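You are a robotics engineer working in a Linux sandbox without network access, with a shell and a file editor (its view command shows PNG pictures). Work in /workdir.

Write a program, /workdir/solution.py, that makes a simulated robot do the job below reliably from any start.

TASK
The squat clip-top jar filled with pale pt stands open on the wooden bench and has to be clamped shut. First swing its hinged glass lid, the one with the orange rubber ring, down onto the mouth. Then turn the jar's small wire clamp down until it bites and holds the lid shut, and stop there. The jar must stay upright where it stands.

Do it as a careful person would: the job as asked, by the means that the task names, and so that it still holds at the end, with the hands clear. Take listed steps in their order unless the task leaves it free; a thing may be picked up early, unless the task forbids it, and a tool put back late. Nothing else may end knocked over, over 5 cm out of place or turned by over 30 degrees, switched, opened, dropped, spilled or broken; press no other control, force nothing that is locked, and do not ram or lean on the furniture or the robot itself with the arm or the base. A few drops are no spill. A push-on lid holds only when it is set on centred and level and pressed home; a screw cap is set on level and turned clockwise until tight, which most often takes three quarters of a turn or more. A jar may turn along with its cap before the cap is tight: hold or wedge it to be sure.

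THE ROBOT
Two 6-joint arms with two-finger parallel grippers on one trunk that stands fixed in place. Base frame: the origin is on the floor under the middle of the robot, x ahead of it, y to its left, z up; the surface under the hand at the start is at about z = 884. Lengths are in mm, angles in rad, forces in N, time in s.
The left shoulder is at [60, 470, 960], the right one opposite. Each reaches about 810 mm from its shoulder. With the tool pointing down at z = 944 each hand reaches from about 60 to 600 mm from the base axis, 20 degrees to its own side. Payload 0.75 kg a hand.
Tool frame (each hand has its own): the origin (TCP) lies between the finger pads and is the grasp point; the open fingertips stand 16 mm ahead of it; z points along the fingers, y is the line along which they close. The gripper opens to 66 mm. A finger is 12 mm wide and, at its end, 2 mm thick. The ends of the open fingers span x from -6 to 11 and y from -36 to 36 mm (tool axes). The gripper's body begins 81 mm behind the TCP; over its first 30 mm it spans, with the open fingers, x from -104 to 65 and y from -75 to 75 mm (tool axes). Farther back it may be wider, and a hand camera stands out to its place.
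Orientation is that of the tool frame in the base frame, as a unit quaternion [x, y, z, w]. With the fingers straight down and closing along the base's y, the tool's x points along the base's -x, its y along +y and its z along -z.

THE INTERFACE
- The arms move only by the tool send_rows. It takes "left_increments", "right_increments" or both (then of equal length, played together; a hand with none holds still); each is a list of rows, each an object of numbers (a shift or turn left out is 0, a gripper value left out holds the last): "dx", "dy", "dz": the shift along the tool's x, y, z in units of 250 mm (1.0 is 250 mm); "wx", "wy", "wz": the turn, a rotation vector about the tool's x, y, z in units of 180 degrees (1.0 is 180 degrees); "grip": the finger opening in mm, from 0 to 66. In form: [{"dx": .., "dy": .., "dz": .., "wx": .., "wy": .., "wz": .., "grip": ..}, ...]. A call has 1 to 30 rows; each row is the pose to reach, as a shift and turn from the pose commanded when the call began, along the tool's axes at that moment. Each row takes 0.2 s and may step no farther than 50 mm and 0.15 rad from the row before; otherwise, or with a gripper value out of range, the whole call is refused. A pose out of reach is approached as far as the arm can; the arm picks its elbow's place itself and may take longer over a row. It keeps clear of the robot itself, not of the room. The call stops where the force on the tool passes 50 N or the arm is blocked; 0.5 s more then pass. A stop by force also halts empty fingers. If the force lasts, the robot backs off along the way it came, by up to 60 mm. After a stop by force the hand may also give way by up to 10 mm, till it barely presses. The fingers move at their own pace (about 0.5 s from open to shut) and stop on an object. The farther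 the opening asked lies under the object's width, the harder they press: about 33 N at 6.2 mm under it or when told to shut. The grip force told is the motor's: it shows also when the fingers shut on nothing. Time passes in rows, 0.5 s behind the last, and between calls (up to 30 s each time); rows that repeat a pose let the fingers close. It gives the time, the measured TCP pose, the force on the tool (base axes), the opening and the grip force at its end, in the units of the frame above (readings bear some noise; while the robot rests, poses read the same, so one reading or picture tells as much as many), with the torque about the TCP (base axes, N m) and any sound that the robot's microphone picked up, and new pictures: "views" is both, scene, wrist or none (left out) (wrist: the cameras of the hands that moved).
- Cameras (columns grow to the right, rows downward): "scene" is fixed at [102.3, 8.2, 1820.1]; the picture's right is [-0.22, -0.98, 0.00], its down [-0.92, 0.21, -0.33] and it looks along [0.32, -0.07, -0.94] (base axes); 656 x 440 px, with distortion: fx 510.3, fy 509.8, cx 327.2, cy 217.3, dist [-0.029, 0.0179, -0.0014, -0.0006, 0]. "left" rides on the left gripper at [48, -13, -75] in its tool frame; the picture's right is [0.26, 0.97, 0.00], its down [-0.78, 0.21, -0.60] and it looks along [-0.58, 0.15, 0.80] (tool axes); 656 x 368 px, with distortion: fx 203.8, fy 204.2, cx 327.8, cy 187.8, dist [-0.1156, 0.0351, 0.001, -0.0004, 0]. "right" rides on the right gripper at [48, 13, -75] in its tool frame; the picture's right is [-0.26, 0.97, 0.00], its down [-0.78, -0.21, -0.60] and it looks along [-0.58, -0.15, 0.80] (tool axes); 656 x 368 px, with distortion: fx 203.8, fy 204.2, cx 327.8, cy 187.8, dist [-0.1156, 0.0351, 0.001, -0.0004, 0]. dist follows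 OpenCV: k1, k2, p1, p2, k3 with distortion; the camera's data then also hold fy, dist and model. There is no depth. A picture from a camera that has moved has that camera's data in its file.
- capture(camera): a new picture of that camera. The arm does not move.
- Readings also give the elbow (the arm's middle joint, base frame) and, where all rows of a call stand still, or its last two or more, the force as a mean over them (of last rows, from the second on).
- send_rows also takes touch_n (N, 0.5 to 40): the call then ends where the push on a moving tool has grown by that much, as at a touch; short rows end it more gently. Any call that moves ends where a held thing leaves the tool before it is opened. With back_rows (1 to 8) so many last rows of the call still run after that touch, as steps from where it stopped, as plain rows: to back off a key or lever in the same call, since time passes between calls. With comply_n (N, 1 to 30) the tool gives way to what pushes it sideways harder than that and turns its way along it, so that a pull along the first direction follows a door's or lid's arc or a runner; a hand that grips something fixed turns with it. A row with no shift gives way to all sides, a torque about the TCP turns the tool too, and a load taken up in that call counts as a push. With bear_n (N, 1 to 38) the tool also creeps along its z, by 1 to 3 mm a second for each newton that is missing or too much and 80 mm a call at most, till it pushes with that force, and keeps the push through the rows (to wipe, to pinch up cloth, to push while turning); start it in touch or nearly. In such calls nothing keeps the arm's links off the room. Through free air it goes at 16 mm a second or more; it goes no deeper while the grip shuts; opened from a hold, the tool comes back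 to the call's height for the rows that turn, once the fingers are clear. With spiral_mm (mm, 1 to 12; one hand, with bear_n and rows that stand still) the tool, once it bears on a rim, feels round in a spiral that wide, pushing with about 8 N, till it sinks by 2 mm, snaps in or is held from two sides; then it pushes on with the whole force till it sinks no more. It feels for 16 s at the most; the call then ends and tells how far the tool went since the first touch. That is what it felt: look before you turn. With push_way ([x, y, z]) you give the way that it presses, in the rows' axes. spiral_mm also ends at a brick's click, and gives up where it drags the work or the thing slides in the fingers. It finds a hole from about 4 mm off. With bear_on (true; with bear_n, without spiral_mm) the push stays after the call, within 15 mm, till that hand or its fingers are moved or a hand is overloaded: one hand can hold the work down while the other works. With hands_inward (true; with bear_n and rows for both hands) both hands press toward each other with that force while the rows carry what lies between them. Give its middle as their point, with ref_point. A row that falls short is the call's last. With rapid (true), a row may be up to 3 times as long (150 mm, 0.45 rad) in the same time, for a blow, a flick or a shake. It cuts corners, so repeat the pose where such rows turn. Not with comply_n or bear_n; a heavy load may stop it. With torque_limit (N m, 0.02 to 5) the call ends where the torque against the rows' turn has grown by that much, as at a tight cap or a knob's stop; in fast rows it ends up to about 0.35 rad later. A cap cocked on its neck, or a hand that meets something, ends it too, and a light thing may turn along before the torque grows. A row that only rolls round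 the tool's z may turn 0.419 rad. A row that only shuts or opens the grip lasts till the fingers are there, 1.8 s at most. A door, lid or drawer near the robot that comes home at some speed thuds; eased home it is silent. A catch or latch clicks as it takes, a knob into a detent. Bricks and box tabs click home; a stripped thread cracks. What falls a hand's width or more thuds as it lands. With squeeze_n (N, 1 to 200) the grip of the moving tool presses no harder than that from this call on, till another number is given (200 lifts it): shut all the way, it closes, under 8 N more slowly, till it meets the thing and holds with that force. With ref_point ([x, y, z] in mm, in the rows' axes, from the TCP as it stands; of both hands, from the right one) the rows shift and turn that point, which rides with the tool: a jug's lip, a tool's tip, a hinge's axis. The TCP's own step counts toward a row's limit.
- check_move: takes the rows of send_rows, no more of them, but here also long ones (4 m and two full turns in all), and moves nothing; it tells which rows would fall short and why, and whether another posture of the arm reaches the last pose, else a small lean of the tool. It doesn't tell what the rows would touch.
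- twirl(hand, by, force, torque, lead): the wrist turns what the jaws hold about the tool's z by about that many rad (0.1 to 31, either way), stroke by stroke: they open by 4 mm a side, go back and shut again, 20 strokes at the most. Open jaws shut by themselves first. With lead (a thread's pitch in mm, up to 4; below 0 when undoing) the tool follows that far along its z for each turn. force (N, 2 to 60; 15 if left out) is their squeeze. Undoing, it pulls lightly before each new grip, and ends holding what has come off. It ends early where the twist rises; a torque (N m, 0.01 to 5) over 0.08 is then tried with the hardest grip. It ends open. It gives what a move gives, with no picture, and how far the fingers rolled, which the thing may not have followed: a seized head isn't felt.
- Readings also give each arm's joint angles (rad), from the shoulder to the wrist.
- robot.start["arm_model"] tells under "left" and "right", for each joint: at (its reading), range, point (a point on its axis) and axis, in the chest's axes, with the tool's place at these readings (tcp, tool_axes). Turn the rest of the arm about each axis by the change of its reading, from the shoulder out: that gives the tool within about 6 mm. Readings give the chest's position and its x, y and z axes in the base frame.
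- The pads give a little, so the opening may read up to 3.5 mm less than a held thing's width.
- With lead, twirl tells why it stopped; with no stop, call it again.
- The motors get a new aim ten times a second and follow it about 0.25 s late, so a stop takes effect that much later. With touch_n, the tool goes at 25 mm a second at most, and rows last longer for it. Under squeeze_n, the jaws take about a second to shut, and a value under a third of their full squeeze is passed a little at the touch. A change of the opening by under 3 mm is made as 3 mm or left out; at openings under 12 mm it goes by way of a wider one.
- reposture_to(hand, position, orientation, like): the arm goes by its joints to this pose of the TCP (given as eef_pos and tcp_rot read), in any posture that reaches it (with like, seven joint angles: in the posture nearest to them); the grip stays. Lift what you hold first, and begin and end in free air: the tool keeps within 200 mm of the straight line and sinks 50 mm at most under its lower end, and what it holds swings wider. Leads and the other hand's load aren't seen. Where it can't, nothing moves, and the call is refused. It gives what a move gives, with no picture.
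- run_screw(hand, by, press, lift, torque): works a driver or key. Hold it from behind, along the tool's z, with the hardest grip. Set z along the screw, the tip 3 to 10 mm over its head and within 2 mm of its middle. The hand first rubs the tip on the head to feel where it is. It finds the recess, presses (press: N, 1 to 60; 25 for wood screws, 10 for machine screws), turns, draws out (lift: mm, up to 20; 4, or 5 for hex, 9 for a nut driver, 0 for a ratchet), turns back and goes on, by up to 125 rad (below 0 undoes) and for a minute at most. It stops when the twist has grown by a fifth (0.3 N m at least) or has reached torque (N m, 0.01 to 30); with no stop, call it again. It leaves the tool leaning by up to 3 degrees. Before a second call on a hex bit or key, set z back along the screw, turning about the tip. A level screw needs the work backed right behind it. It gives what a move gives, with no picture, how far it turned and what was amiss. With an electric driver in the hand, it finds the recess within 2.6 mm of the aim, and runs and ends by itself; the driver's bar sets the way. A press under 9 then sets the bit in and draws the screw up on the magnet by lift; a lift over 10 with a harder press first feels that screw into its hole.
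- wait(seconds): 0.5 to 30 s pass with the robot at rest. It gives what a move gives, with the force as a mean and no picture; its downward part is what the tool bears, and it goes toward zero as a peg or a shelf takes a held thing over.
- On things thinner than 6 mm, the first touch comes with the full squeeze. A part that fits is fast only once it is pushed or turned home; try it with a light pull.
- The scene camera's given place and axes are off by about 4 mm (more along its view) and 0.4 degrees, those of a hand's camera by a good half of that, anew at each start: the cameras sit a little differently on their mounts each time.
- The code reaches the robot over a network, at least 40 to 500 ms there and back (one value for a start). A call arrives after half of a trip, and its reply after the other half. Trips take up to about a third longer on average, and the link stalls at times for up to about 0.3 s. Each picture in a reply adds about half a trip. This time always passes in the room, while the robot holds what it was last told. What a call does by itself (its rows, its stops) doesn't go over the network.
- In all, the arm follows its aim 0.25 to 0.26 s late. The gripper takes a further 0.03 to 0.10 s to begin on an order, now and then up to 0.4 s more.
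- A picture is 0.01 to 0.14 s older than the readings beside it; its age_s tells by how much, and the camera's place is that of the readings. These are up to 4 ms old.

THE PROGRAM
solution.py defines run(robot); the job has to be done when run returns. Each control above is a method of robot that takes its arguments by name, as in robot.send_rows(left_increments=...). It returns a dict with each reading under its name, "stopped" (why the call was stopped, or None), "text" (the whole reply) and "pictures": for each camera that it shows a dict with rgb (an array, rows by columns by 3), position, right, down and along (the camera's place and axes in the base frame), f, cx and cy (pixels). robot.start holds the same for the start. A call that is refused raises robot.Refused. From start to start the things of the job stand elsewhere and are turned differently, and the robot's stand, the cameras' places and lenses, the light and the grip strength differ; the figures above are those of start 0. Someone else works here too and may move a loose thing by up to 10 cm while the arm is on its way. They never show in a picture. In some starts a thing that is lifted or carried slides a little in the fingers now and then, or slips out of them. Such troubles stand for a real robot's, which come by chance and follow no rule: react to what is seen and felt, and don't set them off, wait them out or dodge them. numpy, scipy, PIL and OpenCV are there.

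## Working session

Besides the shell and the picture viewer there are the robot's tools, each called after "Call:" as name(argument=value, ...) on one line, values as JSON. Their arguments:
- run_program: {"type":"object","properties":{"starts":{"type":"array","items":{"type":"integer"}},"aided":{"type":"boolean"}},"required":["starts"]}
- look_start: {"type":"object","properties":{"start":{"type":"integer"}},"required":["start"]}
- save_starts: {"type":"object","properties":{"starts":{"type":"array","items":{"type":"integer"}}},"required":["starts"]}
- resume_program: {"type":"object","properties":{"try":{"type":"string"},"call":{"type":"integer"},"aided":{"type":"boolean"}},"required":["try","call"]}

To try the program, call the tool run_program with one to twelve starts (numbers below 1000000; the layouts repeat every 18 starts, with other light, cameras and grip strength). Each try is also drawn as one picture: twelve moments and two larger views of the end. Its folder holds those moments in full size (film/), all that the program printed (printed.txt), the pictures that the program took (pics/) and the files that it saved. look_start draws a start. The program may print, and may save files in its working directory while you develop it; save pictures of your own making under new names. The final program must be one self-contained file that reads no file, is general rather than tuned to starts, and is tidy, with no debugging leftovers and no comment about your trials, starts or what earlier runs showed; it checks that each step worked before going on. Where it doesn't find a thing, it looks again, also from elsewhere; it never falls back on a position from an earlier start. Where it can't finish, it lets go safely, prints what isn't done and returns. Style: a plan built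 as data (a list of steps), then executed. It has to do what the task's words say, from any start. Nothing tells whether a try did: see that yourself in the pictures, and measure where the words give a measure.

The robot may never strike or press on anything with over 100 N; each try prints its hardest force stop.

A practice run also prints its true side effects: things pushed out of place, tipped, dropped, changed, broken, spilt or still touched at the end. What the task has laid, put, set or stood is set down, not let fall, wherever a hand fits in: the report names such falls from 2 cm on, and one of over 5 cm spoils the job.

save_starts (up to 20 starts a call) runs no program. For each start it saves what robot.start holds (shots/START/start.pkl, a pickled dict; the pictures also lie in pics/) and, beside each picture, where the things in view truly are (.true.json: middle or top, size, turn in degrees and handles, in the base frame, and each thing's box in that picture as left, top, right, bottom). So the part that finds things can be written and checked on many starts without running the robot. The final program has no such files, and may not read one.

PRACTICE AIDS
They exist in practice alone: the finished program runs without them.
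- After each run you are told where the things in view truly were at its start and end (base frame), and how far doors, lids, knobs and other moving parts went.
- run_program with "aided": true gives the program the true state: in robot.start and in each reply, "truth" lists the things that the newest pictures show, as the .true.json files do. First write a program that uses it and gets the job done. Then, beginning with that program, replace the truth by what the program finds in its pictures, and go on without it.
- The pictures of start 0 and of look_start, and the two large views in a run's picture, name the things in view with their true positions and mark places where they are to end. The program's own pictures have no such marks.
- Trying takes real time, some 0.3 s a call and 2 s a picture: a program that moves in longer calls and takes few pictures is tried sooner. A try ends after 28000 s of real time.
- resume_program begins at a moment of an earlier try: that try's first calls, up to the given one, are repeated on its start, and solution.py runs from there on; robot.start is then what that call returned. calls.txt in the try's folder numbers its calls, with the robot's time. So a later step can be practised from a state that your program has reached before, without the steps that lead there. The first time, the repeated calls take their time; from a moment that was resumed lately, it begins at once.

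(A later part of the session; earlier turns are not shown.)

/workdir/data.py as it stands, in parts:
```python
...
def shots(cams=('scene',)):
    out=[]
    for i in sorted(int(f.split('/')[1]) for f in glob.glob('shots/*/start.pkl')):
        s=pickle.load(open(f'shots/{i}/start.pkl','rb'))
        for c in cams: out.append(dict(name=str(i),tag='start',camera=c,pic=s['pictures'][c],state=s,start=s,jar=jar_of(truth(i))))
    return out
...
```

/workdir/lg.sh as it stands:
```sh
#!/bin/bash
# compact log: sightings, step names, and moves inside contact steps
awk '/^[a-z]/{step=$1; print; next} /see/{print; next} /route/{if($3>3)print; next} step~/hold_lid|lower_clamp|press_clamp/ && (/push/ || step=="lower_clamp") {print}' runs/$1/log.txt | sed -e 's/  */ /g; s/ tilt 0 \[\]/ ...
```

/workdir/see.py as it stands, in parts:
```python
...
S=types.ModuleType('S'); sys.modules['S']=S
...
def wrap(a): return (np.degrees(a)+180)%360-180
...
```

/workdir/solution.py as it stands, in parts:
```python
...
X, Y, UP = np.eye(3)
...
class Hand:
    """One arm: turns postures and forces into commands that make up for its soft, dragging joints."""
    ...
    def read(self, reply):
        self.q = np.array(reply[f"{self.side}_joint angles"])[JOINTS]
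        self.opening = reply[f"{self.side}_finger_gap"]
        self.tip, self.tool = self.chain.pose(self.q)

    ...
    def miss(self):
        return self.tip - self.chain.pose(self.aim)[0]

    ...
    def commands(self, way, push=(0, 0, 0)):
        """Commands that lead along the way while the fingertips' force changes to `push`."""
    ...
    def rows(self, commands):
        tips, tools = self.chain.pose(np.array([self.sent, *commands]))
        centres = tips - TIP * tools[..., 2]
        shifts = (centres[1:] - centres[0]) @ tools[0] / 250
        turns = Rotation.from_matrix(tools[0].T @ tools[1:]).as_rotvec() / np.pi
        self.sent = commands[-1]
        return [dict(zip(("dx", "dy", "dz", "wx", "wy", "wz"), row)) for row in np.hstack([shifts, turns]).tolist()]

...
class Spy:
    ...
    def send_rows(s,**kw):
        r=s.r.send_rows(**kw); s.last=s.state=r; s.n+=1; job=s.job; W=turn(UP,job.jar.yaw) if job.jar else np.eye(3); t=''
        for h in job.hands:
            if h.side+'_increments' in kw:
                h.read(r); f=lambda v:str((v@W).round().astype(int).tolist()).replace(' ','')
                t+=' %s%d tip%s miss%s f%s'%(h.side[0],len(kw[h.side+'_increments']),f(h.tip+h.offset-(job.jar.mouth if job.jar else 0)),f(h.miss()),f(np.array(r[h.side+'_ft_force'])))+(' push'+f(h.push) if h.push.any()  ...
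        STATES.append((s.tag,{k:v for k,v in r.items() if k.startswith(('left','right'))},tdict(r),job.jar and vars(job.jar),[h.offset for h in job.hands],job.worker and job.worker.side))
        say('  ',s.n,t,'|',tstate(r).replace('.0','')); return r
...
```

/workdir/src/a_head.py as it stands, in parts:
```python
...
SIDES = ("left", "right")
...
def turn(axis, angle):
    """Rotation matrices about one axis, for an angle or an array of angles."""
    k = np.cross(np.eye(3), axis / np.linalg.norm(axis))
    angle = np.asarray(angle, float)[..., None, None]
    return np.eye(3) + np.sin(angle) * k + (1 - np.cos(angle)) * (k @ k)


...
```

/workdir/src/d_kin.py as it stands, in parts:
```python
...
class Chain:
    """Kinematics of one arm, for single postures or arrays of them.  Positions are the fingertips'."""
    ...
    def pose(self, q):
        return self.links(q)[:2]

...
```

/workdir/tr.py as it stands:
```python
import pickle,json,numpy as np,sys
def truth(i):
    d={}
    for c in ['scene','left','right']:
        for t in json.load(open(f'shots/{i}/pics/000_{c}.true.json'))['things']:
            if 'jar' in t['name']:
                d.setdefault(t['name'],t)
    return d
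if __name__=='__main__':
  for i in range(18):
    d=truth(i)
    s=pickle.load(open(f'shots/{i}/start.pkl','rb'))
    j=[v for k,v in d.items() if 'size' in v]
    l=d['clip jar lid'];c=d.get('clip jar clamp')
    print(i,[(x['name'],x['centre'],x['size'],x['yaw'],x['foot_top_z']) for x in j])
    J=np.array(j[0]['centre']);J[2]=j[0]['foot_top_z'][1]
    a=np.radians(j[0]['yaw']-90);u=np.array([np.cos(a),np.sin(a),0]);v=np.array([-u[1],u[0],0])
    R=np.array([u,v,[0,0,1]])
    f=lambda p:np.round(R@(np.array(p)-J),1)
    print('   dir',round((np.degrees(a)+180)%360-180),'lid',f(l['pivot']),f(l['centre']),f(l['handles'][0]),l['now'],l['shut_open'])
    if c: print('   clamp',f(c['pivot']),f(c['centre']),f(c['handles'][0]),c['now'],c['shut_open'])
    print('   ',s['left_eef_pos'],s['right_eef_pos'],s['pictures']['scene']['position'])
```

```bash
cd /workdir && cat data.py see.py mock.py; ./lg.sh 016_start10 | head -60 | cut -c1-260
```

```text
import pickle,glob,numpy as np
from tr import truth
def jar_of(d):
    if 'pork pate clip jar' in d:
        j=d['pork pate clip jar']; m=np.array([*j['centre'][:2],j['foot_top_z'][1]]); yaw=np.radians(j['yaw']-90)
    elif 'clip jar lid' in d:
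        l=d['clip jar lid']; yaw=np.arctan2(l['axis'][1],l['axis'][0])+np.pi/2; m=np.array(l['pivot'])+[50*np.cos(yaw),50*np.sin(yaw),-2]
    else: return None
    if 'clip jar lid' in d: l=d['clip jar lid']; yaw=np.arctan2(l['axis'][1],l['axis'][0])+np.pi/2
    return dict(mouth=m,yaw=yaw,lid=np.radians(d.get('clip jar lid',{}).get('now',0)),clamp=np.radians(d.get('clip jar clamp',{}).get('now',80)))
def runs(pat='01[04]_*'):
    out=[]
    for f in sorted(glob.glob(f'runs/{pat}/log.pkl')):
        d=pickle.load(open(f,'rb')); j=None
        for e in d['log']:
            j=jar_of(e['truth']) or j
            out.append(dict(e,name=f.split('/')[1].replace('start',''),jar=j,start=d['start']))
    return out
def shots(cams=('scene',)):
    out=[]
    for i in sorted(int(f.split('/')[1]) for f in glob.glob('shots/*/start.pkl')):
        s=pickle.load(open(f'shots/{i}/start.pkl','rb'))
        for c in cams: out.append(dict(name=str(i),tag='start',camera=c,pic=s['pictures'][c],state=s,start=s,jar=jar_of(truth(i))))
    return out
def tile(ims,n,path):
    import cv2
    h,w=ims[0].shape[:2]; W=np.zeros((h*((len(ims)+n-1)//n),w*n,3),np.uint8)
    for i,m in enumerate(ims): W[i//n*h:i//n*h+h,i%n*w:i%n*w+w]=m
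    cv2.imwrite(path,W[...,::-1])
def crop(e,size=320,half=95,centre=None,img=None):
    import cv2
    from cam import proj
    j=e['jar'];u=np.array([np.cos(j['yaw']),np.sin(j['yaw']),0]); c=j['mouth']+(-20*u if j['lid']>1 else 15*u-[0,0,20])
    p=proj(e['pic'],c); r=half*e['pic']['f']/np.linalg.norm(c-e['pic']['position']); k=size/2/r
    M=np.array([[k,0,size/2-k*p[0]],[0,k,size/2-k*p[1]]])
    im=cv2.warpAffine(np.ascontiguousarray(e['pic']['rgb'] if img is None else img),M,(size,size),flags=cv2.INTER_CUBIC)
    cv2.putText(im,e['name']+' '+e['tag'],(2,12),0,.45,(0,255,0)); return im,M
import types,sys
S=types.ModuleType('S'); sys.modules['S']=S
import glob
exec(''.join(open(f).read() for f in sorted(glob.glob('src/[a-f]_*.py'))),S.__dict__)
from data import *
import cv2
def pic_of(e):
    if e['camera']=='scene': return S.Picture(e['pic'])
    c=S.Chain(e['start'],e['camera']); q=np.array(e['state'][e['camera']+'_joint angles'])[S.JOINTS]; e['tip'],e['tool'],pts,e['axes']=c.links(q); e['q']=q; e['pts']=pts
    return S.Picture(e["pic"],(5,0.04),e["tip"]-80*e["tool"][:,2])
def draw(e,s,size=300,half=100):
    im,M=crop(e,size,half); p=s.pixels().mean(0)@M[:,:2].T+M[:,2]
    for (x,y),n in zip(p,S.LINE_NAMES):
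        if abs(x)+abs(y)<1e4: cv2.circle(im,(int(x*16),int(y*16)),14,dict(ring=(0,255,255),pate=(255,0,255),neck=(0,0,255),lever=(0,255,0)).get(n,(255,255,0)),-1,cv2.LINE_AA,4)
    return im
def wrap(a): return (np.degrees(a)+180)%360-180
def desc(e,s):
    j=e['jar']; return '%s %s %s d%s yaw %.0f lid %.0f cl %.0f sz %.3f sc %.2f %s'%(e['name'],e['tag'],e['camera'][0],(s.jar.mouth-j['mouth']).round().astype(int),wrap(s.jar.yaw-j['yaw']),np.degrees(s.jar.lid),np.degrees(s.jar.clamp),s.jar.size,s.score(),' '.join('%.2f'%v for v in s.support().values()))
import pickle,sys,numpy as np,importlib,os,time
from scipy.spatial.transform import Rotation
from tr import truth
import solution as S
class Mock:
    class Refused(Exception): pass
    def __init__(s,i):
        s.start=pickle.load(open(f'/workdir/shots/{i}/start.pkl','rb')); s.start['truth']=list(truth(i).values()); s.r=dict(s.start); s.c={k:S.Chain(s.start,k) for k in S.SIDES}; s.n=0;s.t=0
    def send_rows(s,**kw):
        s.r=dict(s.r); s.n+=1
        for k,rows in kw.items():
            if not k.endswith('increments'): continue
            side=k.split('_')[0]; c=s.c[side]; q=np.array(s.r[side+'_joint angles'])[S.JOINTS]; tip,T=c.pose(q); assert len(rows)<=30
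            lp,lr=np.zeros(3),Rotation.identity(); s.t+=0.2*len(rows)+.7
            for r in rows:
                p=250*np.array([r['dx'],r['dy'],r['dz']]); R=Rotation.from_rotvec(np.pi*np.array([r['wx'],r['wy'],r['wz']]))
                assert np.linalg.norm(p-lp)<50 and (lr.inv()*R).magnitude()<.15; lp,lr=p,R
                if 'grip' in r: s.r[side+'_finger_gap']=r['grip']
                T2=T@R.as_matrix(); q2=c.posture(tip-16*T[:,2]+T@p+16*T2[:,2],T2)
                if not (np.all(q2>c.limits[:,0]) and np.all(q2<c.limits[:,1])): print('LIMIT',side,q2.round(2))
            s.r[side+'_joint angles']=list(np.insert(q2,2,0))
        s.r['stopped']=None; s.r['text']='heard: click' if s.click else ''; return s.r
    def capture(s,camera): return s.r
    def wait(s,seconds): return s.r
from data import jar_of
from types import SimpleNamespace as NS
def fake(picture,guesses,doubt,tries):
    g=guesses[0]; return NS(score=.8,jar=S.replace(g,mouth=J['mouth'],yaw=J['yaw']),truly=lambda p:p)
S.find=fake
_cmd=S.Hand.commands
def cmd(h,way,push=(0,0,0)):
    c=_cmd(h,way,np.array(push)*1e-3)
    if np.linalg.norm(np.array(push)[:2])>42: m.click=True
    return c
S.Hand.commands=cmd; S.JOINT_LAG*=0
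for i in sys.argv[1:]:
    J=jar_of(truth(int(i)))
    m=Mock(int(i)); m.click=False; os.chdir('/tmp'); t=time.time(); S.run(m); os.chdir('/workdir'); print(i,m.n,round(m.t),round(time.time()-t,1),[l.split()[1][0]+l.split()[2] for l in S.TXT if 'route' in l]); S.TXT.clear()
find_jar
 see scene 0.75 0.90 0.82 0.54 0.52 [401 15 968] yaw 53 lid 124 clamp 77 0.999 [ 0 -0 0] [-0.1 -0.1 -0 ]
reach_behind_lid
 see scene 0.76 0.89 0.82 0.53 0.55 [401 16 968] yaw 53 lid 124 clamp 76 0.998 [ 0 -0 0] [-0.1 -0.1 -0 ]
 see left 0.74 0.85 0.68 0.52 0.70 [402 14 971] yaw 53 lid 124 clamp 77 0.999 [-2 2 -4] [ 1.3 -0.4 -1.5]
 see scene 0.75 0.88 0.80 0.53 0.55 [401 15 970] yaw 53 lid 124 clamp 76 0.999 [ 0 -0 0] [-0.1 -0.1 0 ]
 see left 0.72 0.81 0.67 0.54 0.69 [402 14 972] yaw 53 lid 124 clamp 77 0.999 [-2 2 -3] [ 1.3 -0.5 -1.5]
swing_lid
 see scene 0.53 0.62 0.26 0.52 0.52 [400 17 970] yaw 54 lid -1 clamp 75 0.998 [ 0 -0 2] [ 0.1 -0 -0 ]
 see left 0.63 0.72 0.53 0.47 0.61 [405 11 972] yaw 54 lid -2 clamp 76 0.999 [-0 0 -0] [ 1.3 -0.3 -0.6]
face_jar
 see scene 0.50 0.63 0.25 0.50 0.35 [401 17 970] yaw 55 lid -2 clamp 75 0.998 [ 0 -0 3] [ 0.1 -0.1 -0 ]
 see left 0.62 0.65 0.37 0.57 0.76 [408 14 973] yaw 55 lid -1 clamp 75 0.999 [-0 -0 -1] [ 2.2 -0.8 -0.2]
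reach_over_lid
 see scene 0.48 0.56 0.29 0.53 0.40 [401 16 972] yaw 53 lid -5 clamp 73 0.998 [ 1 -0 1] [-0.1 -0 0 ]
 see right 0.71 0.79 0.42 0.71 0.74 [399 18 973] yaw 54 clamp 78 0.999 [ 1 -0 0] [-0.4 2.6 -0.3]
hold_lid
 36 l7 tip[5,0,18] miss[1,-1,-1] f[5,0,19] push[0,0,-14] | clamp 79.9 jar [407, 13, 930] yaw 52
 37 l4 tip[7,-1,18] miss[2,-1,0] f[10,-1,28] push[0,0,-18] | clamp 79.9 jar [408, 11, 930] yaw 52
lower_clamp
 see scene 0.40 0.48 0.27 0.45 0.27 [400 13 973] yaw 53 lid -3 clamp 79 0.999 [-0 0 -0] [-0.1 0.1 0 ]
 see right 0.68 0.73 0.43 0.72 0.69 [399 15 973] yaw 54 clamp 77 0.999 [-0 0 -0] [-0.3 2.6 -0 ]
 40 r4 tip[67,-48,77] miss[2,2,0] f[-7,-16,-7] | clamp 79.9 jar [408, 11, 930] yaw 52
 41 r5 tip[81,0,12] miss[-1,-2,0] f[-7,-21,-4] | clamp 79.9 jar [408, 11, 930] yaw 52
 42 r12 tip[77,2,-18] miss[0,0,0] f[2,2,6] | clamp 68.3 jar [408, 11, 930] yaw 52
 43 r7 tip[76,2,-35] miss[0,0,-2] f[2,4,6] | clamp 33.5 jar [408, 11, 930] yaw 52
 44 r5 tip[70,2,-42] miss[0,0,1] f[1,0,2] | clamp 16.8 jar [408, 11, 930] yaw 52
 45 r4 tip[66,3,-48] miss[1,1,-1] f[8,22,0] | clamp 6.8 jar [408, 11, 930] yaw 52
press_clamp
 46 l5 tip[5,1,18] miss[2,-1,0] f[-9,2,19] push[1,0,-18] r5 tip[66,3,-48] miss[2,1,-1] f[11,23,-1] push[-5,0,0] | clamp 6.1 jar [408, 11, 930] yaw 52
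 47 l5 tip[5,1,18] miss[2,-1,0] f[2,1,27] push[3,0,-20] r5 tip[66,2,-49] miss[2,0,-2] f[13,23,-1] push[-8,0,0] | clamp 5.9 jar [408, 11, 930] yaw 52
 48 l5 tip[4,0,18] miss[2,-2,0] f[-15,4,22] push[5,0,-22] r5 tip[65,3,-47] miss[1,1,0] f[2,-19,0] push[-13,0,0] | clamp 5.3 jar [407, 11, 930] yaw 52
 49 l5 tip[4,1,18] miss[1,-1,0] f[-15,3,26] push[9,0,-26] r5 tip[64,3,-44] miss[1,1,3] f[5,-18,0] push[-19,0,0] | clamp 4.9 jar [407, 11, 930] yaw 52
 50 l5 tip[4,0,18] miss[1,-1,0] f[-16,3,30] push[12,0,-28] r5 tip[62,3,-45] miss[0,2,2] f[9,-15,0] push[-25,0,0] | clamp 4.3 jar [407, 12, 930] yaw 52
 51 l5 tip[4,0,18] miss[1,-2,0] f[-14,2,35] push[15,0,-31] r5 tip[61,4,-45] miss[1,2,2] f[19,3,4] push[-31,0,0] | clamp -0 jar [407, 11, 930] yaw 52 tilt 0 ['heard: click']
stand_back
 see scene 0.58 0.62 0.26 0.56 0.76 [399 14 971] yaw 55 lid -3 clamp -9 0.998 [-0 0 3] [ 0 0 -0]
 see right 0.67 0.74 0.43 0.70 0.65 [398 15 972] yaw 55 clamp 3 0.998 [ 2 -0 -2] [-0.4 2.8 0.1]
withdraw
```

View /workdir/runs/016_start11/film.png

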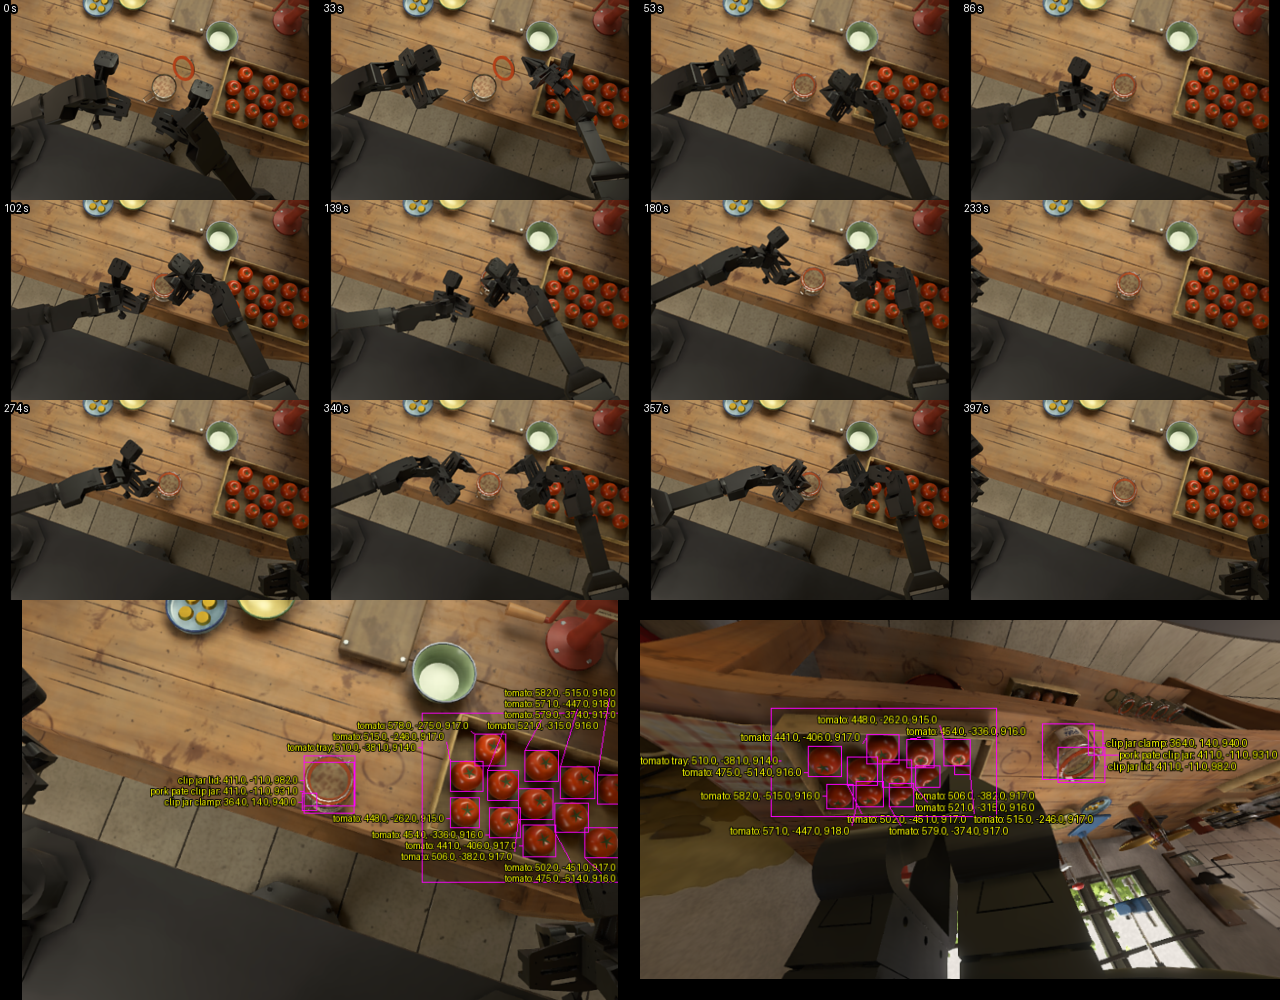

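```bash
cd /workdir && sed -n 48,72p runs/016_start11/calls.txt | cut -c1-200; python3 -c "
from see import *
import numpy as np
np.set_printoptions(precision=2,suppress=True,linewidth=200)
d=pickle.load(open('runs/016_start11/log.pkl','rb'))
ch={s:S.Chain(d['start'],s) for s in S.SIDES}
n=0
for tag,st,tr,jar,offs,w in d['states']:
    if tag in('hold_lid','press_clamp'):
        n+=1
        if n>10: break
        h='right' if w=='left' else 'left'
        q=np.array(st[h+'_joint angles'])[S.JOINTS]; tip,tool=ch[h].pose(q)
        W=S.turn(S.UP,jar['yaw'])
        print(tag,h,q,tip,'z',tool[:,2]@W,'x',tool[:,0]@W,st[h+'_ft_force'],st[h+'_torque'],st[h+'_finger_gap'],offs[S.SIDES.index(h)])
"
```

```text
48 102.4 s capture
49 102.8 s capture
50 105.9 s send_rows
51 107.9 s send_rows
52 109.2 s send_rows
53 109.3 s capture
54 109.8 s capture
55 112.0 s send_rows
56 113.5 s send_rows
57 116.7 s send_rows
58 119.2 s send_rows
59 120.8 s send_rows
60 121.9 s send_rows
61 123.5 s send_rows
62 125.1 s send_rows
63 126.7 s send_rows
64 128.3 s send_rows
65 129.9 s send_rows
66 131.6 s send_rows
67 133.2 s send_rows
68 135.2 s send_rows
69 137.4 s send_rows
70 139.2 s send_rows
71 141.6 s send_rows
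72 146.5 s send_rows
hold_lid right [ 0.75  0.46  1.32  0.67  0.81 -1.02] [434.15  10.7  990.53] z [ 0.34 -0.64 -0.69] x [-0.33  0.61 -0.72] [9.8, 9.2, 13.0] [-0.21, 0.26, 0.29] 0.0 [ 0.58 -1.81  1.8 ]
hold_lid right [ 0.75  0.46  1.32  0.68  0.8  -1.01] [434.7   10.87 990.54] z [ 0.33 -0.64 -0.69] x [-0.32  0.61 -0.72] [6.5, 4.9, 21.7] [0.12, -0.17, -0.08] 0.0 [ 0.58 -1.81  1.8 ]
hold_lid right [ 0.75  0.46  1.32  0.68  0.79 -1.01] [434.56  13.2  990.74] z [ 0.33 -0.65 -0.69] x [-0.31  0.61 -0.73] [-5.4, -6.7, 19.0] [0.37, 0.0, -0.17] 0.0 [ 0.58 -1.81  1.8 ]
press_clamp right [ 0.76  0.46  1.32  0.68  0.79 -1.01] [432.82  14.74 990.83] z [ 0.35 -0.64 -0.69] x [-0.32  0.6  -0.73] [1.7, -0.5, 21.7] [0.1, 0.35, 0.25] 0.0 [ 0.58 -1.81  1.8 ]
press_clamp right [ 0.76  0.46  1.32  0.68  0.79 -1.01] [432.38  14.65 990.18] z [ 0.35 -0.64 -0.69] x [-0.32  0.61 -0.73] [-11.7, -11.9, 18.3] [0.49, -0.16, -0.3] 0.0 [ 0.58 -1.81  1.8 ]
press_clamp right [ 0.76  0.46  1.32  0.69  0.79 -1.01] [430.79  15.97 990.37] z [ 0.35 -0.64 -0.69] x [-0.32  0.61 -0.73] [3.4, 1.6, 27.7] [-0.1, 0.27, 0.28] 0.0 [ 0.58 -1.81  1.8 ]
press_clamp right [ 0.76  0.46  1.32  0.69  0.79 -1.01] [429.03  17.85 990.82] z [ 0.36 -0.64 -0.68] x [-0.33  0.6  -0.73] [1.5, 0.9, 28.1] [0.12, -0.15, -0.1] 0.0 [ 0.58 -1.81  1.8 ]
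press_clamp right [ 0.77  0.46  1.32  0.69  0.79 -1.01] [424.23  20.76 990.99] z [ 0.37 -0.63 -0.68] x [-0.32  0.6  -0.73] [-5.5, -6.1, 27.0] [0.27, -0.39, -0.18] 0.0 [ 0.58 -1.81  1.8 ]
press_clamp right [ 0.78  0.46  1.32  0.7   0.79 -1.01] [421.16  22.8  990.04] z [ 0.37 -0.63 -0.68] x [-0.32  0.6  -0.73] [-2.5, -3.1, 30.5] [0.42, -0.11, -0.25] 0.0 [ 0.58 -1.81  1.8 ]
press_clamp right [ 0.77  0.47  1.32  0.7   0.79 -1.01] [423.48  21.03 987.24] z [ 0.37 -0.63 -0.69] x [-0.32  0.61 -0.73] [7.5, 0.5, 33.0] [-0.02, 0.43, 0.27] 0.0 [ 0.58 -1.81  1.8 ]
```

```bash
cd /workdir && ./lg.sh 016_start11 | sed -n 70,140p | grep -v see | cut -c1-200; cat exp.py | head -40
```

```text
 102 l5 tip[11,-14,24] miss[4,1,-1] f[-2,1,23] push[6,0,-22] r5 tip[49,4,-48] miss[-8,1,-6] f[22,11,-5] push[-13,0,0] | clamp 6.9 jar [449, -24, 931] yaw -118
 103 l5 tip[12,-14,24] miss[5,1,0] f[-2,3,26] push[7,0,-26] r5 tip[37,7,-48] miss[-10,4,-5] f[18,8,-6] push[-19,0,0] | clamp 6.9 jar [438, -19, 931] yaw -119
 104 l7 tip[8,-18,25] miss[1,-2,0] f[7,-6,19] push[0,0,-13] r7 tip[42,4,-45] miss[-5,1,-2] f[3,2,-7] | clamp 6.9 jar [438, -19, 931] yaw -119
find_jar
face_jar
reach_over_lid
find_jar
face_jar
reach_over_lid
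hold_lid
 150 l7 tip[3,-21,25] miss[0,-2,5] f[6,-3,21] push[0,0,-14] | clamp 6.9 jar [438, -19, 931] yaw -119
 151 l4 tip[4,-22,26] miss[1,-1,1] f[1,1,19] push[0,0,-18] | clamp 6.9 jar [438, -19, 931] yaw -119
lower_clamp
 154 r4 tip[31,-75,83] miss[1,-1,0] f[-5,-3,1] | clamp 6.9 jar [438, -19, 931] yaw -119
 155 r7 tip[82,4,9] miss[-1,1,1] f[-26,-24,-7] | clamp 6.9 jar [438, -19, 931] yaw -119
 156 r12 tip[77,5,-31] miss[-1,2,-8] f[4,3,2] | clamp 6.9 jar [438, -19, 931] yaw -119
 157 r7 tip[75,3,-43] miss[-2,1,-6] f[20,18,0] | clamp 6.9 jar [438, -19, 931] yaw -119
 158 r6 tip[71,3,-52] miss[0,0,-5] f[27,22,0] | clamp 6.9 jar [438, -19, 931] yaw -119
 159 r3 tip[65,3,-54] miss[-1,0,-3] f[24,24,-1] | clamp 6.9 jar [438, -19, 931] yaw -119
press_clamp
 160 l5 tip[4,-24,27] miss[1,-1,1] f[-2,1,19] push[2,0,-18] r5 tip[62,4,-53] miss[-2,2,-2] f[13,9,-4] push[-5,0,0] | clamp 6.9 jar [438, -19, 931] yaw -119
 161 l5 tip[5,-24,26] miss[1,-1,0] f[1,0,22] push[4,0,-20] r5 tip[59,3,-53] miss[0,0,-2] f[28,21,-2] push[-8,0,0] | clamp 6.9 jar [437, -19, 931] yaw -120
 162 l5 tip[5,-24,26] miss[2,-1,-1] f[-1,-1,24] push[6,0,-22] r5 tip[54,2,-53] miss[-3,-1,-2] f[-7,-13,-6] push[-13,0,0] | clamp 6.9 jar [433, -18, 931] yaw -121
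 163 l5 tip[6,-24,27] miss[2,-1,0] f[0,-2,25] push[8,0,-26] r5 tip[45,5,-53] miss[-7,2,-2] f[25,16,-4] push[-19,0,0] | clamp 6.9 jar [424, -15, 931] yaw -119
 164 l5 tip[8,-22,27] miss[5,1,0] f[-9,5,24] push[11,0,-28] r5 tip[31,7,-54] miss[-12,5,-3] f[29,19,-1] push[-25,0,0] | clamp 6.9 jar [411, -11, 931] yaw -118
 165 l7 tip[7,-23,27] miss[4,0,1] f[-5,4,13] push[0,0,-14] r7 tip[38,4,-54] miss[-5,1,-3] f[3,4,-5] | clamp 6.9 jar [411, -11, 931] yaw -118
def _run(robot):
    H=[Hand(robot,s) for s in SIDES]
    for h in H:
        q0=h.q.copy(); print(h.side,q0.round(2))
        for name,n,sg in (('slow',8,[1,-1,1,1,1,1]),('fast',2,[1,-1,1,1,1,1]),('slow+',8,[1,1,1,1,1,1])):
          for s in (-1,1,-1,1):
            c=q0+s*np.array(sg)*(JOINT_DRAG+0.012)
            h.send(list(np.linspace(h.sent,c,n+1)[1:])+[c]); a=h.q.copy()
            if s==1: h.read(robot.wait(seconds=2))
            print(name,((h.sent-a)*1000).round().astype(int),((h.q-a)*1000).round().astype(int),robot.state[h.side+'_ft_force'])
```

```bash
cd /workdir && python3 -c "
from see import *
import numpy as np
np.set_printoptions(precision=2,suppress=True,linewidth=200)
for f in sorted(glob.glob('runs/016*/log.pkl')):
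  d=pickle.load(open(f,'rb'))
  ch={s:S.Chain(d['start'],s) for s in S.SIDES}
  last=None
  for tag,st,tr,jar,offs,w in d['states']:
    if tag=='press_clamp' and last!=tag:
      for h in ('right' if w=='left' else 'left',w):
        q=np.array(st[h+'_joint angles'])[S.JOINTS]; tip,tool=ch[h].pose(q)
        W=S.turn(S.UP,jar['yaw'])
        print(f[5:16],h,q,((tip+offs[S.SIDES.index(h)]-jar['mouth'])@W).round(),'z',tool[:,2]@W,'x',tool[:,0]@W)
    last=tag
for e in shots()[:18]: print(e['name'],e['jar']['mouth'].round(),round(wrap(e['jar']['yaw'])))
"; for r in 016_start6 016_start9; do ./lg.sh $r | grep -A12 -E '^(hold_lid|press_clamp)' | grep push | cut -c1-200; done
```

```text
016_start10 left [ 0.87  0.38  1.33  0.21  0.91 -1.47] [ 5.  1. 18.] z [ 0.45 -0.28 -0.85] x [ 0.12  0.96 -0.26]
016_start10 right [ 0.65  0.66  1.13  0.66  1.1  -2.36] [ 66.   3. -48.] z [-0.43  0.44 -0.79] x [ 0.89  0.33 -0.31]
016_start11 right [ 0.76  0.46  1.32  0.68  0.79 -1.01] [ 10. -22.  24.] z [ 0.35 -0.64 -0.69] x [-0.32  0.6  -0.73]
016_start11 left [ 1.04  0.32  1.71 -0.48  0.53  1.27] [ 64.   3. -48.] z [-0.62  0.   -0.79] x [ 0.68  0.51 -0.53]
016_start11 left [0.83 0.5  1.24 0.38 0.66 0.02] [  7. -16.  24.] z [ 0.32 -0.64 -0.69] x [-0.74  0.29 -0.61]
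016_start11 right [ 0.58  0.8   0.97  0.78  1.07 -2.38] [ 62.   4. -45.] z [-0.08  0.7  -0.71] x [ 0.9  -0.25 -0.35]
016_start11 left [ 0.85  0.42  1.38  0.43  0.6  -1.65] [  4. -24.  27.] z [ 0.36 -0.63 -0.69] x [ 0.59  0.73 -0.35]
016_start11 right [ 0.63  0.79  0.96  0.64  1.11 -2.3 ] [ 62.   4. -53.] z [-0.15  0.6  -0.79] x [ 0.93 -0.18 -0.31]
016_start6/ right [ 0.64  0.56  1.07  0.48  0.99 -0.81] [-2. -6. 24.] z [ 0.3  -0.56 -0.77] x [-0.37  0.68 -0.63]
016_start6/ left [0.8  0.52 1.41 0.34 0.6  0.5 ] [ 65.   3. -48.] z [-0.57  0.21 -0.79] x [ 0.67  0.68 -0.31]
016_start9/ right [ 1.08  0.68  0.85 -0.02  1.06 -1.04] [-7.  2. 20.] z [ 0.41  0.33 -0.85] x [ 0.23 -0.94 -0.25]
016_start9/ left [ 0.49  0.49  1.43  0.71  1.2  -2.73] [ 63.  -2. -49.] z [-0.4  -0.46 -0.79] x [ 0.91 -0.27 -0.31]
0 [416. -78. 969.] 126
1 [506. -40. 956.] -24
2 [434. -44. 971.] 14
3 [450. -10. 973.] 97
4 [440.  -5. 972.] 43
5 [ 408. -210.  959.] 150
6 [497. -35. 968.] 139
7 [451.  17. 970.] -36
8 [564.  86. 958.] 29
9 [378.  96. 966.] 21
10 [406.  15. 972.] -38
11 [427.  -4. 973.] 146
12 [ 409. -159.  970.] 5
13 [486. -34. 963.] -93
14 [444.  85. 968.] -156
15 [442.   3. 959.] 166
16 [416. -57. 957.] 42
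17 [536.  26. 967.] 68
 35 r7 tip[0,-7,23] miss[3,-3,2] f[-3,-15,23] push[0,0,-14] | clamp 79.9 jar [497, -33, 926] yaw -131
 36 r4 tip[0,-8,23] miss[0,-1,0] f[-2,-3,24] push[0,0,-18] | clamp 79.9 jar [498, -32, 926] yaw -132
 45 l5 tip[65,3,-48] miss[2,3,-1] f[30,-1,-1] push[-5,0,0] r5 tip[-2,-6,24] miss[-1,-1,0] f[-4,-4,24] push[3,0,-18] | clamp 5.3 jar [499, -32, 926] yaw -132
 46 l5 tip[64,4,-46] miss[1,3,1] f[30,0,-1] push[-8,0,0] r5 tip[-3,-7,24] miss[-2,-1,-1] f[0,16,16] push[5,0,-20] | clamp 5.3 jar [499, -32, 926] yaw -132
 47 l5 tip[63,5,-48] miss[1,4,-1] f[-13,1,1] push[-13,0,0] r5 tip[-3,-7,25] miss[-2,-2,0] f[-9,-9,30] push[7,0,-22] | clamp 4.5 jar [500, -33, 926] yaw -132
 48 l5 tip[60,4,-45] miss[-1,3,2] f[-11,0,-1] push[-19,0,0] r5 tip[-4,-7,24] miss[-3,-1,0] f[-6,18,20] push[11,0,-26] | clamp 1.9 jar [501, -34, 926] yaw -132
 49 l5 tip[59,5,-46] miss[1,4,1] f[18,1,5] push[-25,0,0] r5 tip[-5,-7,25] miss[-4,-2,1] f[-13,-12,35] push[15,0,-28] | clamp -0 jar [501, -34, 926] yaw -132 tilt 0 ['heard: click']
 59 r7 tip[-7,2,22] miss[0,0,6] f[-12,-10,3] push[0,0,-14] | clamp 79.9 jar [378, 96, 923] yaw 111
 60 r4 tip[-8,2,22] miss[0,1,0] f[15,12,18] push[0,0,-18] | clamp 79.9 jar [378, 96, 923] yaw 111
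 69 l5 tip[63,-2,-49] miss[1,0,-2] f[16,-12,-3] push[-5,0,0] r5 tip[-7,2,20] miss[0,0,0] f[-2,-1,11] push[2,0,-18] | clamp 6 jar [378, 96, 923] yaw 111
 70 l5 tip[63,-2,-49] miss[2,0,-2] f[19,-14,-1] push[-8,0,0] r5 tip[-7,2,20] miss[0,0,0] f[1,1,13] push[4,0,-20] | clamp 5.6 jar [378, 96, 923] yaw 111
 71 l5 tip[62,-3,-47] miss[1,-1,0] f[-6,13,-1] push[-13,0,0] r5 tip[-8,1,21] miss[-1,-1,0] f[-15,-10,9] push[7,0,-22] | clamp 5.2 jar [377, 95, 923] yaw 112
 72 l5 tip[60,-2,-49] miss[0,0,-1] f[-3,15,-1] push[-19,0,0] r5 tip[-8,1,20] miss[-1,0,-1] f[-2,2,19] push[10,0,-26] | clamp 1.7 jar [377, 95, 923] yaw 112
 73 l5 tip[58,-3,-48] miss[0,-2,0] f[15,-3,3] push[-25,0,0] r5 tip[-9,1,20] miss[-1,-1,-1] f[-22,-12,13] push[13,0,-28] | clamp -0 jar [377, 95, 923] yaw 113 tilt 0 ['heard: click']
```

```bash
cd /workdir && ls runs/014_start5 runs/014_start5/pics | head -30; python3 -c "
import cv2
im=cv2.imread('start0/pics/000_left.png'); cv2.imwrite('pics/a.png',cv2.resize(im,None,fx=2,fy=2,interpolation=cv2.INTER_CUBIC))"
```

```text
runs/014_start5:
calls.txt
film
film.png
log.pkl
log.txt
pics
printed.txt
solution.py

runs/014_start5/pics:
000_left.json
000_left.png
000_right.json
000_right.png
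000_scene.json
000_scene.png
004_scene.json
004_scene.png
005_right.json
005_right.png
017_scene.json
017_scene.png
018_right.json
018_right.png
019_left.json
019_left.png
027_left.json
027_left.png
031_left.json
```

```bash
cd /workdir && cat > exp.py <<'EOF'


def run(robot):
    import pickle
    print([k for k in robot.start])
    d=pickle.load(open('/workdir/runs/016_start11/log.pkl','rb'))
    start=dict(d['start']); start.update(robot.start)
    h=Hand(start,'right'); W=turn(UP,np.radians(146))
    np.set_printoptions(precision=1,suppress=True,linewidth=200)
    q0=h.q.copy()
    def go(p,views='none'):
        r=robot.send_rows(right_increments=h.rows(h.commands([h.aim]*5,W@np.array(p,float))),views=views); h.read(r)
        t={t['name']:t for t in r.get('truth',[])}
        print(p,'miss',h.miss()@W,'dq',(h.q-q0)*1000,'cmd-q',(h.sent-h.q)*1000,'f',r['right_ft_force']@W,t.get('pork pate clip jar',{}).get('centre'),r['stopped'])
    go([0,0,0],'both'); go([6,0,-6]); go([12,0,-6],'both'); go([0,0,-6]); go([-6,0,-6]); go([-12,0,-6],'both'); go([0,0,-6]); go([0,8,-6]); go([0,16,-6],'both'); go([0,0,-6]); go([0,-8,-6]); go([0,-16,-6],'both')
EOF
cat src/[a-f]_*.py exp.py > solution.py
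```

```text
(no output)
```

Call:
resume_program(try="016_start11", call=52, aided=true)

```text
start 11: the program ran to its end; ended at 131 s after 12 calls; force stops 0; side effects: terrine/lid is still touched; picture: runs/017_start11/film.png
truly, at the start (base frame, mm): clip jar lid middle [497.0, -52.0, 1012.0], turned to 125.0 degrees (shut 0.0, open 125.0); clip jar clamp middle [370.0, 35.0, 957.0], turned to 80.0 degrees (shut 0.0, open 80.0); pork pate clip jar middle [427.0, -4.0, 931.0], turned -124.0 degrees; tomato middle [448.0, -262.0, 915.0], turned -127.0 degrees; tomato middle [515.0, -246.0, 917.0], turned -97.0 degrees; tomato middle [454.0, -336.0, 916.0], turned 4.0 degrees; tomato middle [521.0, -315.0, 916.0], turned 171.0 degrees; tomato middle [441.0, -406.0, 917.0], turned -175.0 degrees; tomato middle [578.0, -275.0, 917.0], turned 11.0 degrees; tomato middle [506.0, -382.0, 917.0], turned -57.0 degrees
truly, at the end (base frame, mm): clip jar lid middle [427.0, -4.0, 982.0], turned to -0.0 degrees (shut 0.0, open 125.0); clip jar clamp middle [370.0, 35.0, 957.0], turned to 79.8 degrees (shut 0.0, open 80.0); pork pate clip jar middle [427.0, -4.0, 931.0], turned -124.0 degrees; tomato middle [515.0, -246.0, 917.0], turned -97.0 degrees; tomato middle [448.0, -262.0, 915.0], turned -127.0 degrees; kernel bowl middle [691.0, -148.0, 911.0], turned -179.0 degrees; tomato middle [578.0, -275.0, 917.0], turned 11.0 degrees; tomato middle [521.0, -315.0, 916.0], turned 171.0 degrees; tomato middle [454.0, -336.0, 916.0], turned 4.0 degrees; tomato middle [506.0, -382.0, 917.0], turned -57.0 degrees; stoned cherry dish middle [744.0, 233.0, 906.0], turned -179.0 degrees; tomato tray middle [510.0, -381.0, 914.0], turned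 -89.0 degrees; tomato middle [579.0, -374.0, 917.0], turned 53.0 degrees; tomato middle [441.0, -406.0, 917.0], turned -175.0 degrees; crown cap middle [664.0, 343.0, 895.0], turned -179.0 degrees; crown cap middle [701.0, 344.0, 895.0], turned -179.0 degrees
truly, parts that move: clip jar lid turns from 0 (shut) to 125 (open) degrees: 125 at the start, -0 to 125 on the way, -0 at the end; clip jar clamp turns from 0 (shut) to 80 (open) degrees: 80 at the start, 79.8 to 80 on the way, 79.8 at the end; tomato mill crank turns from 0 (shut) to 360 (open) degrees: -0 at the start, -0 to -0 on the way, -0 at the end
['stopped', 'text', 't', 'left_eef_pos', 'left_tcp_rot', 'left_ft_force', 'left_torque', 'left_finger_gap', 'left_gripper_force', 'left_joint angles', 'left_elbow', 'right_eef_pos', 'right_tcp_rot', 'right_ft_force', 'right_torque', 'right_finger_gap', 'right_gripper_force', 'right_joint angles', 'right_elbow', "right joints allow a turn about the tool's z of", 'chest position', 'chest axes', 'truth', 'pictures', 'arm_model']
[0, 0, 0] miss [-0. -0. -0.] dq [0. 0. 0. 0. 0. 2.] cmd-q [ 0. -1. -5.  0. -2. -2.] f [ 1.7 11.5 17.5] [427.0, -4.0, 931.0] None
[6, 0, -6] miss [ 7.5 -0.4 -0.6] dq [11.  0.  4.  9. -3. -1.] cmd-q [ 1.2 13.3 -2.3 -8.   6.2  1. ] f [ 1.6  2.9 24.1] [427.0, -4.0, 931.0] None
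[12, 0, -6] miss [15.1 -0.9 -0.4] dq [23.  0.  4. 11. -3. -1.] cmd-q [ 1.4 13.2 -1.6 -3.3  9.3  1. ] f [ 0.4  1.9 23.5] [427.0, -4.0, 931.0] None
[0, 0, -6] miss [ 1.1 -0.   0. ] dq [ 0.  0.  2.  9.  0. -3.] cmd-q [  0.   13.5  -1.  -14.7  -0.    3. ] f [ 3.8 16.4 20.2] [427.0, -4.0, 931.0] None
[-6, 0, -6] miss [-4.7  0.1 -0.2] dq [-8.  0.  2.  4. -3.  4.] cmd-q [ -4.2  13.7  -1.7 -16.4  -0.2  -4. ] f [ 2.2 11.5 23. ] [427.0, -4.0, 931.0] None
[-12, 0, -6] miss [-14.3   0.2   0.1] dq [-21.   0.   0.  -5.  -7.   4.] cmd-q [ -3.4  13.8  -0.3 -14.1   0.6  -4. ] f [ 2.4 10.3 23. ] [427.0, -4.0, 931.0] None
[0, 0, -6] miss [-1.6 -1.   0.2] dq [ 0.  0.  0. -5. -8. -1.] cmd-q [ 0.  13.5  1.  -0.7  8.   1. ] f [ 1.3  2.2 24.9] [427.0, -4.0, 931.0] None
[0, 8, -6] miss [-1.  -0.8 -0.2] dq [ 0.  0.  2.  0. -8. -8.] cmd-q [-1.1 12.5  3.  -9.4 12.8  8. ] f [-2.  -9.6 28.8] [427.0, -4.0, 931.0] None
[0, 16, -6] miss [ 0.2  0.2 -0.6] dq [ 0.  0.  2.  2. -1. -3.] cmd-q [ -2.2  11.6   7.  -15.1  10.5   3. ] f [-1.4 -6.6 28.9] [427.0, -4.0, 931.0] None
[0, 0, -6] miss [ 1.  -0.2 -0. ] dq [ 2.  0.  0. -1. -1.  9.] cmd-q [-2.  13.5  1.  -4.7  1.  -9. ] f [ 0.3  8.7 23. ] [427.0, -4.0, 931.0] None
[0, -8, -6] miss [ 0.8 -0.5  0.2] dq [ 2.  0.  0.  0. -3. -3.] cmd-q [-0.9 14.5 -2.9 -2.  -1.8  3. ] f [ 1.8  9.7 23.3] [427.0, -4.0, 931.0] None
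[0, -16, -6] miss [ 0.9 -1.6  0.7] dq [ 2.  1.  0.  7. -8. -7.] cmd-q [ 0.2 14.4 -6.9 -5.3 -1.5  7. ] f [ 2.6 13.3 22. ] [427.0, -4.0, 931.0] None
```

```bash
cd /workdir && ls runs/017_start11/pics/*.png; python3 -c "
import cv2,glob,numpy as np
r=[cv2.imread(f) for f in sorted(glob.glob('runs/017_start11/pics/*right.png'))][-5:-2]
s=[cv2.resize(cv2.imread(f)[130:253,260:479],(656,368),interpolation=cv2.INTER_CUBIC) for f in sorted(glob.glob('runs/017_start11/pics/*scene.png'))][-5:-2]
cv2.imwrite('pics/a.png',np.hstack([np.vstack(r),np.vstack(s)]))"
```

```text
runs/017_start11/pics/069_right.png
runs/017_start11/pics/069_scene.png
runs/017_start11/pics/071_right.png
runs/017_start11/pics/071_scene.png
runs/017_start11/pics/074_right.png
runs/017_start11/pics/074_scene.png
runs/017_start11/pics/077_right.png
runs/017_start11/pics/077_scene.png
runs/017_start11/pics/080_right.png
runs/017_start11/pics/080_scene.png
```

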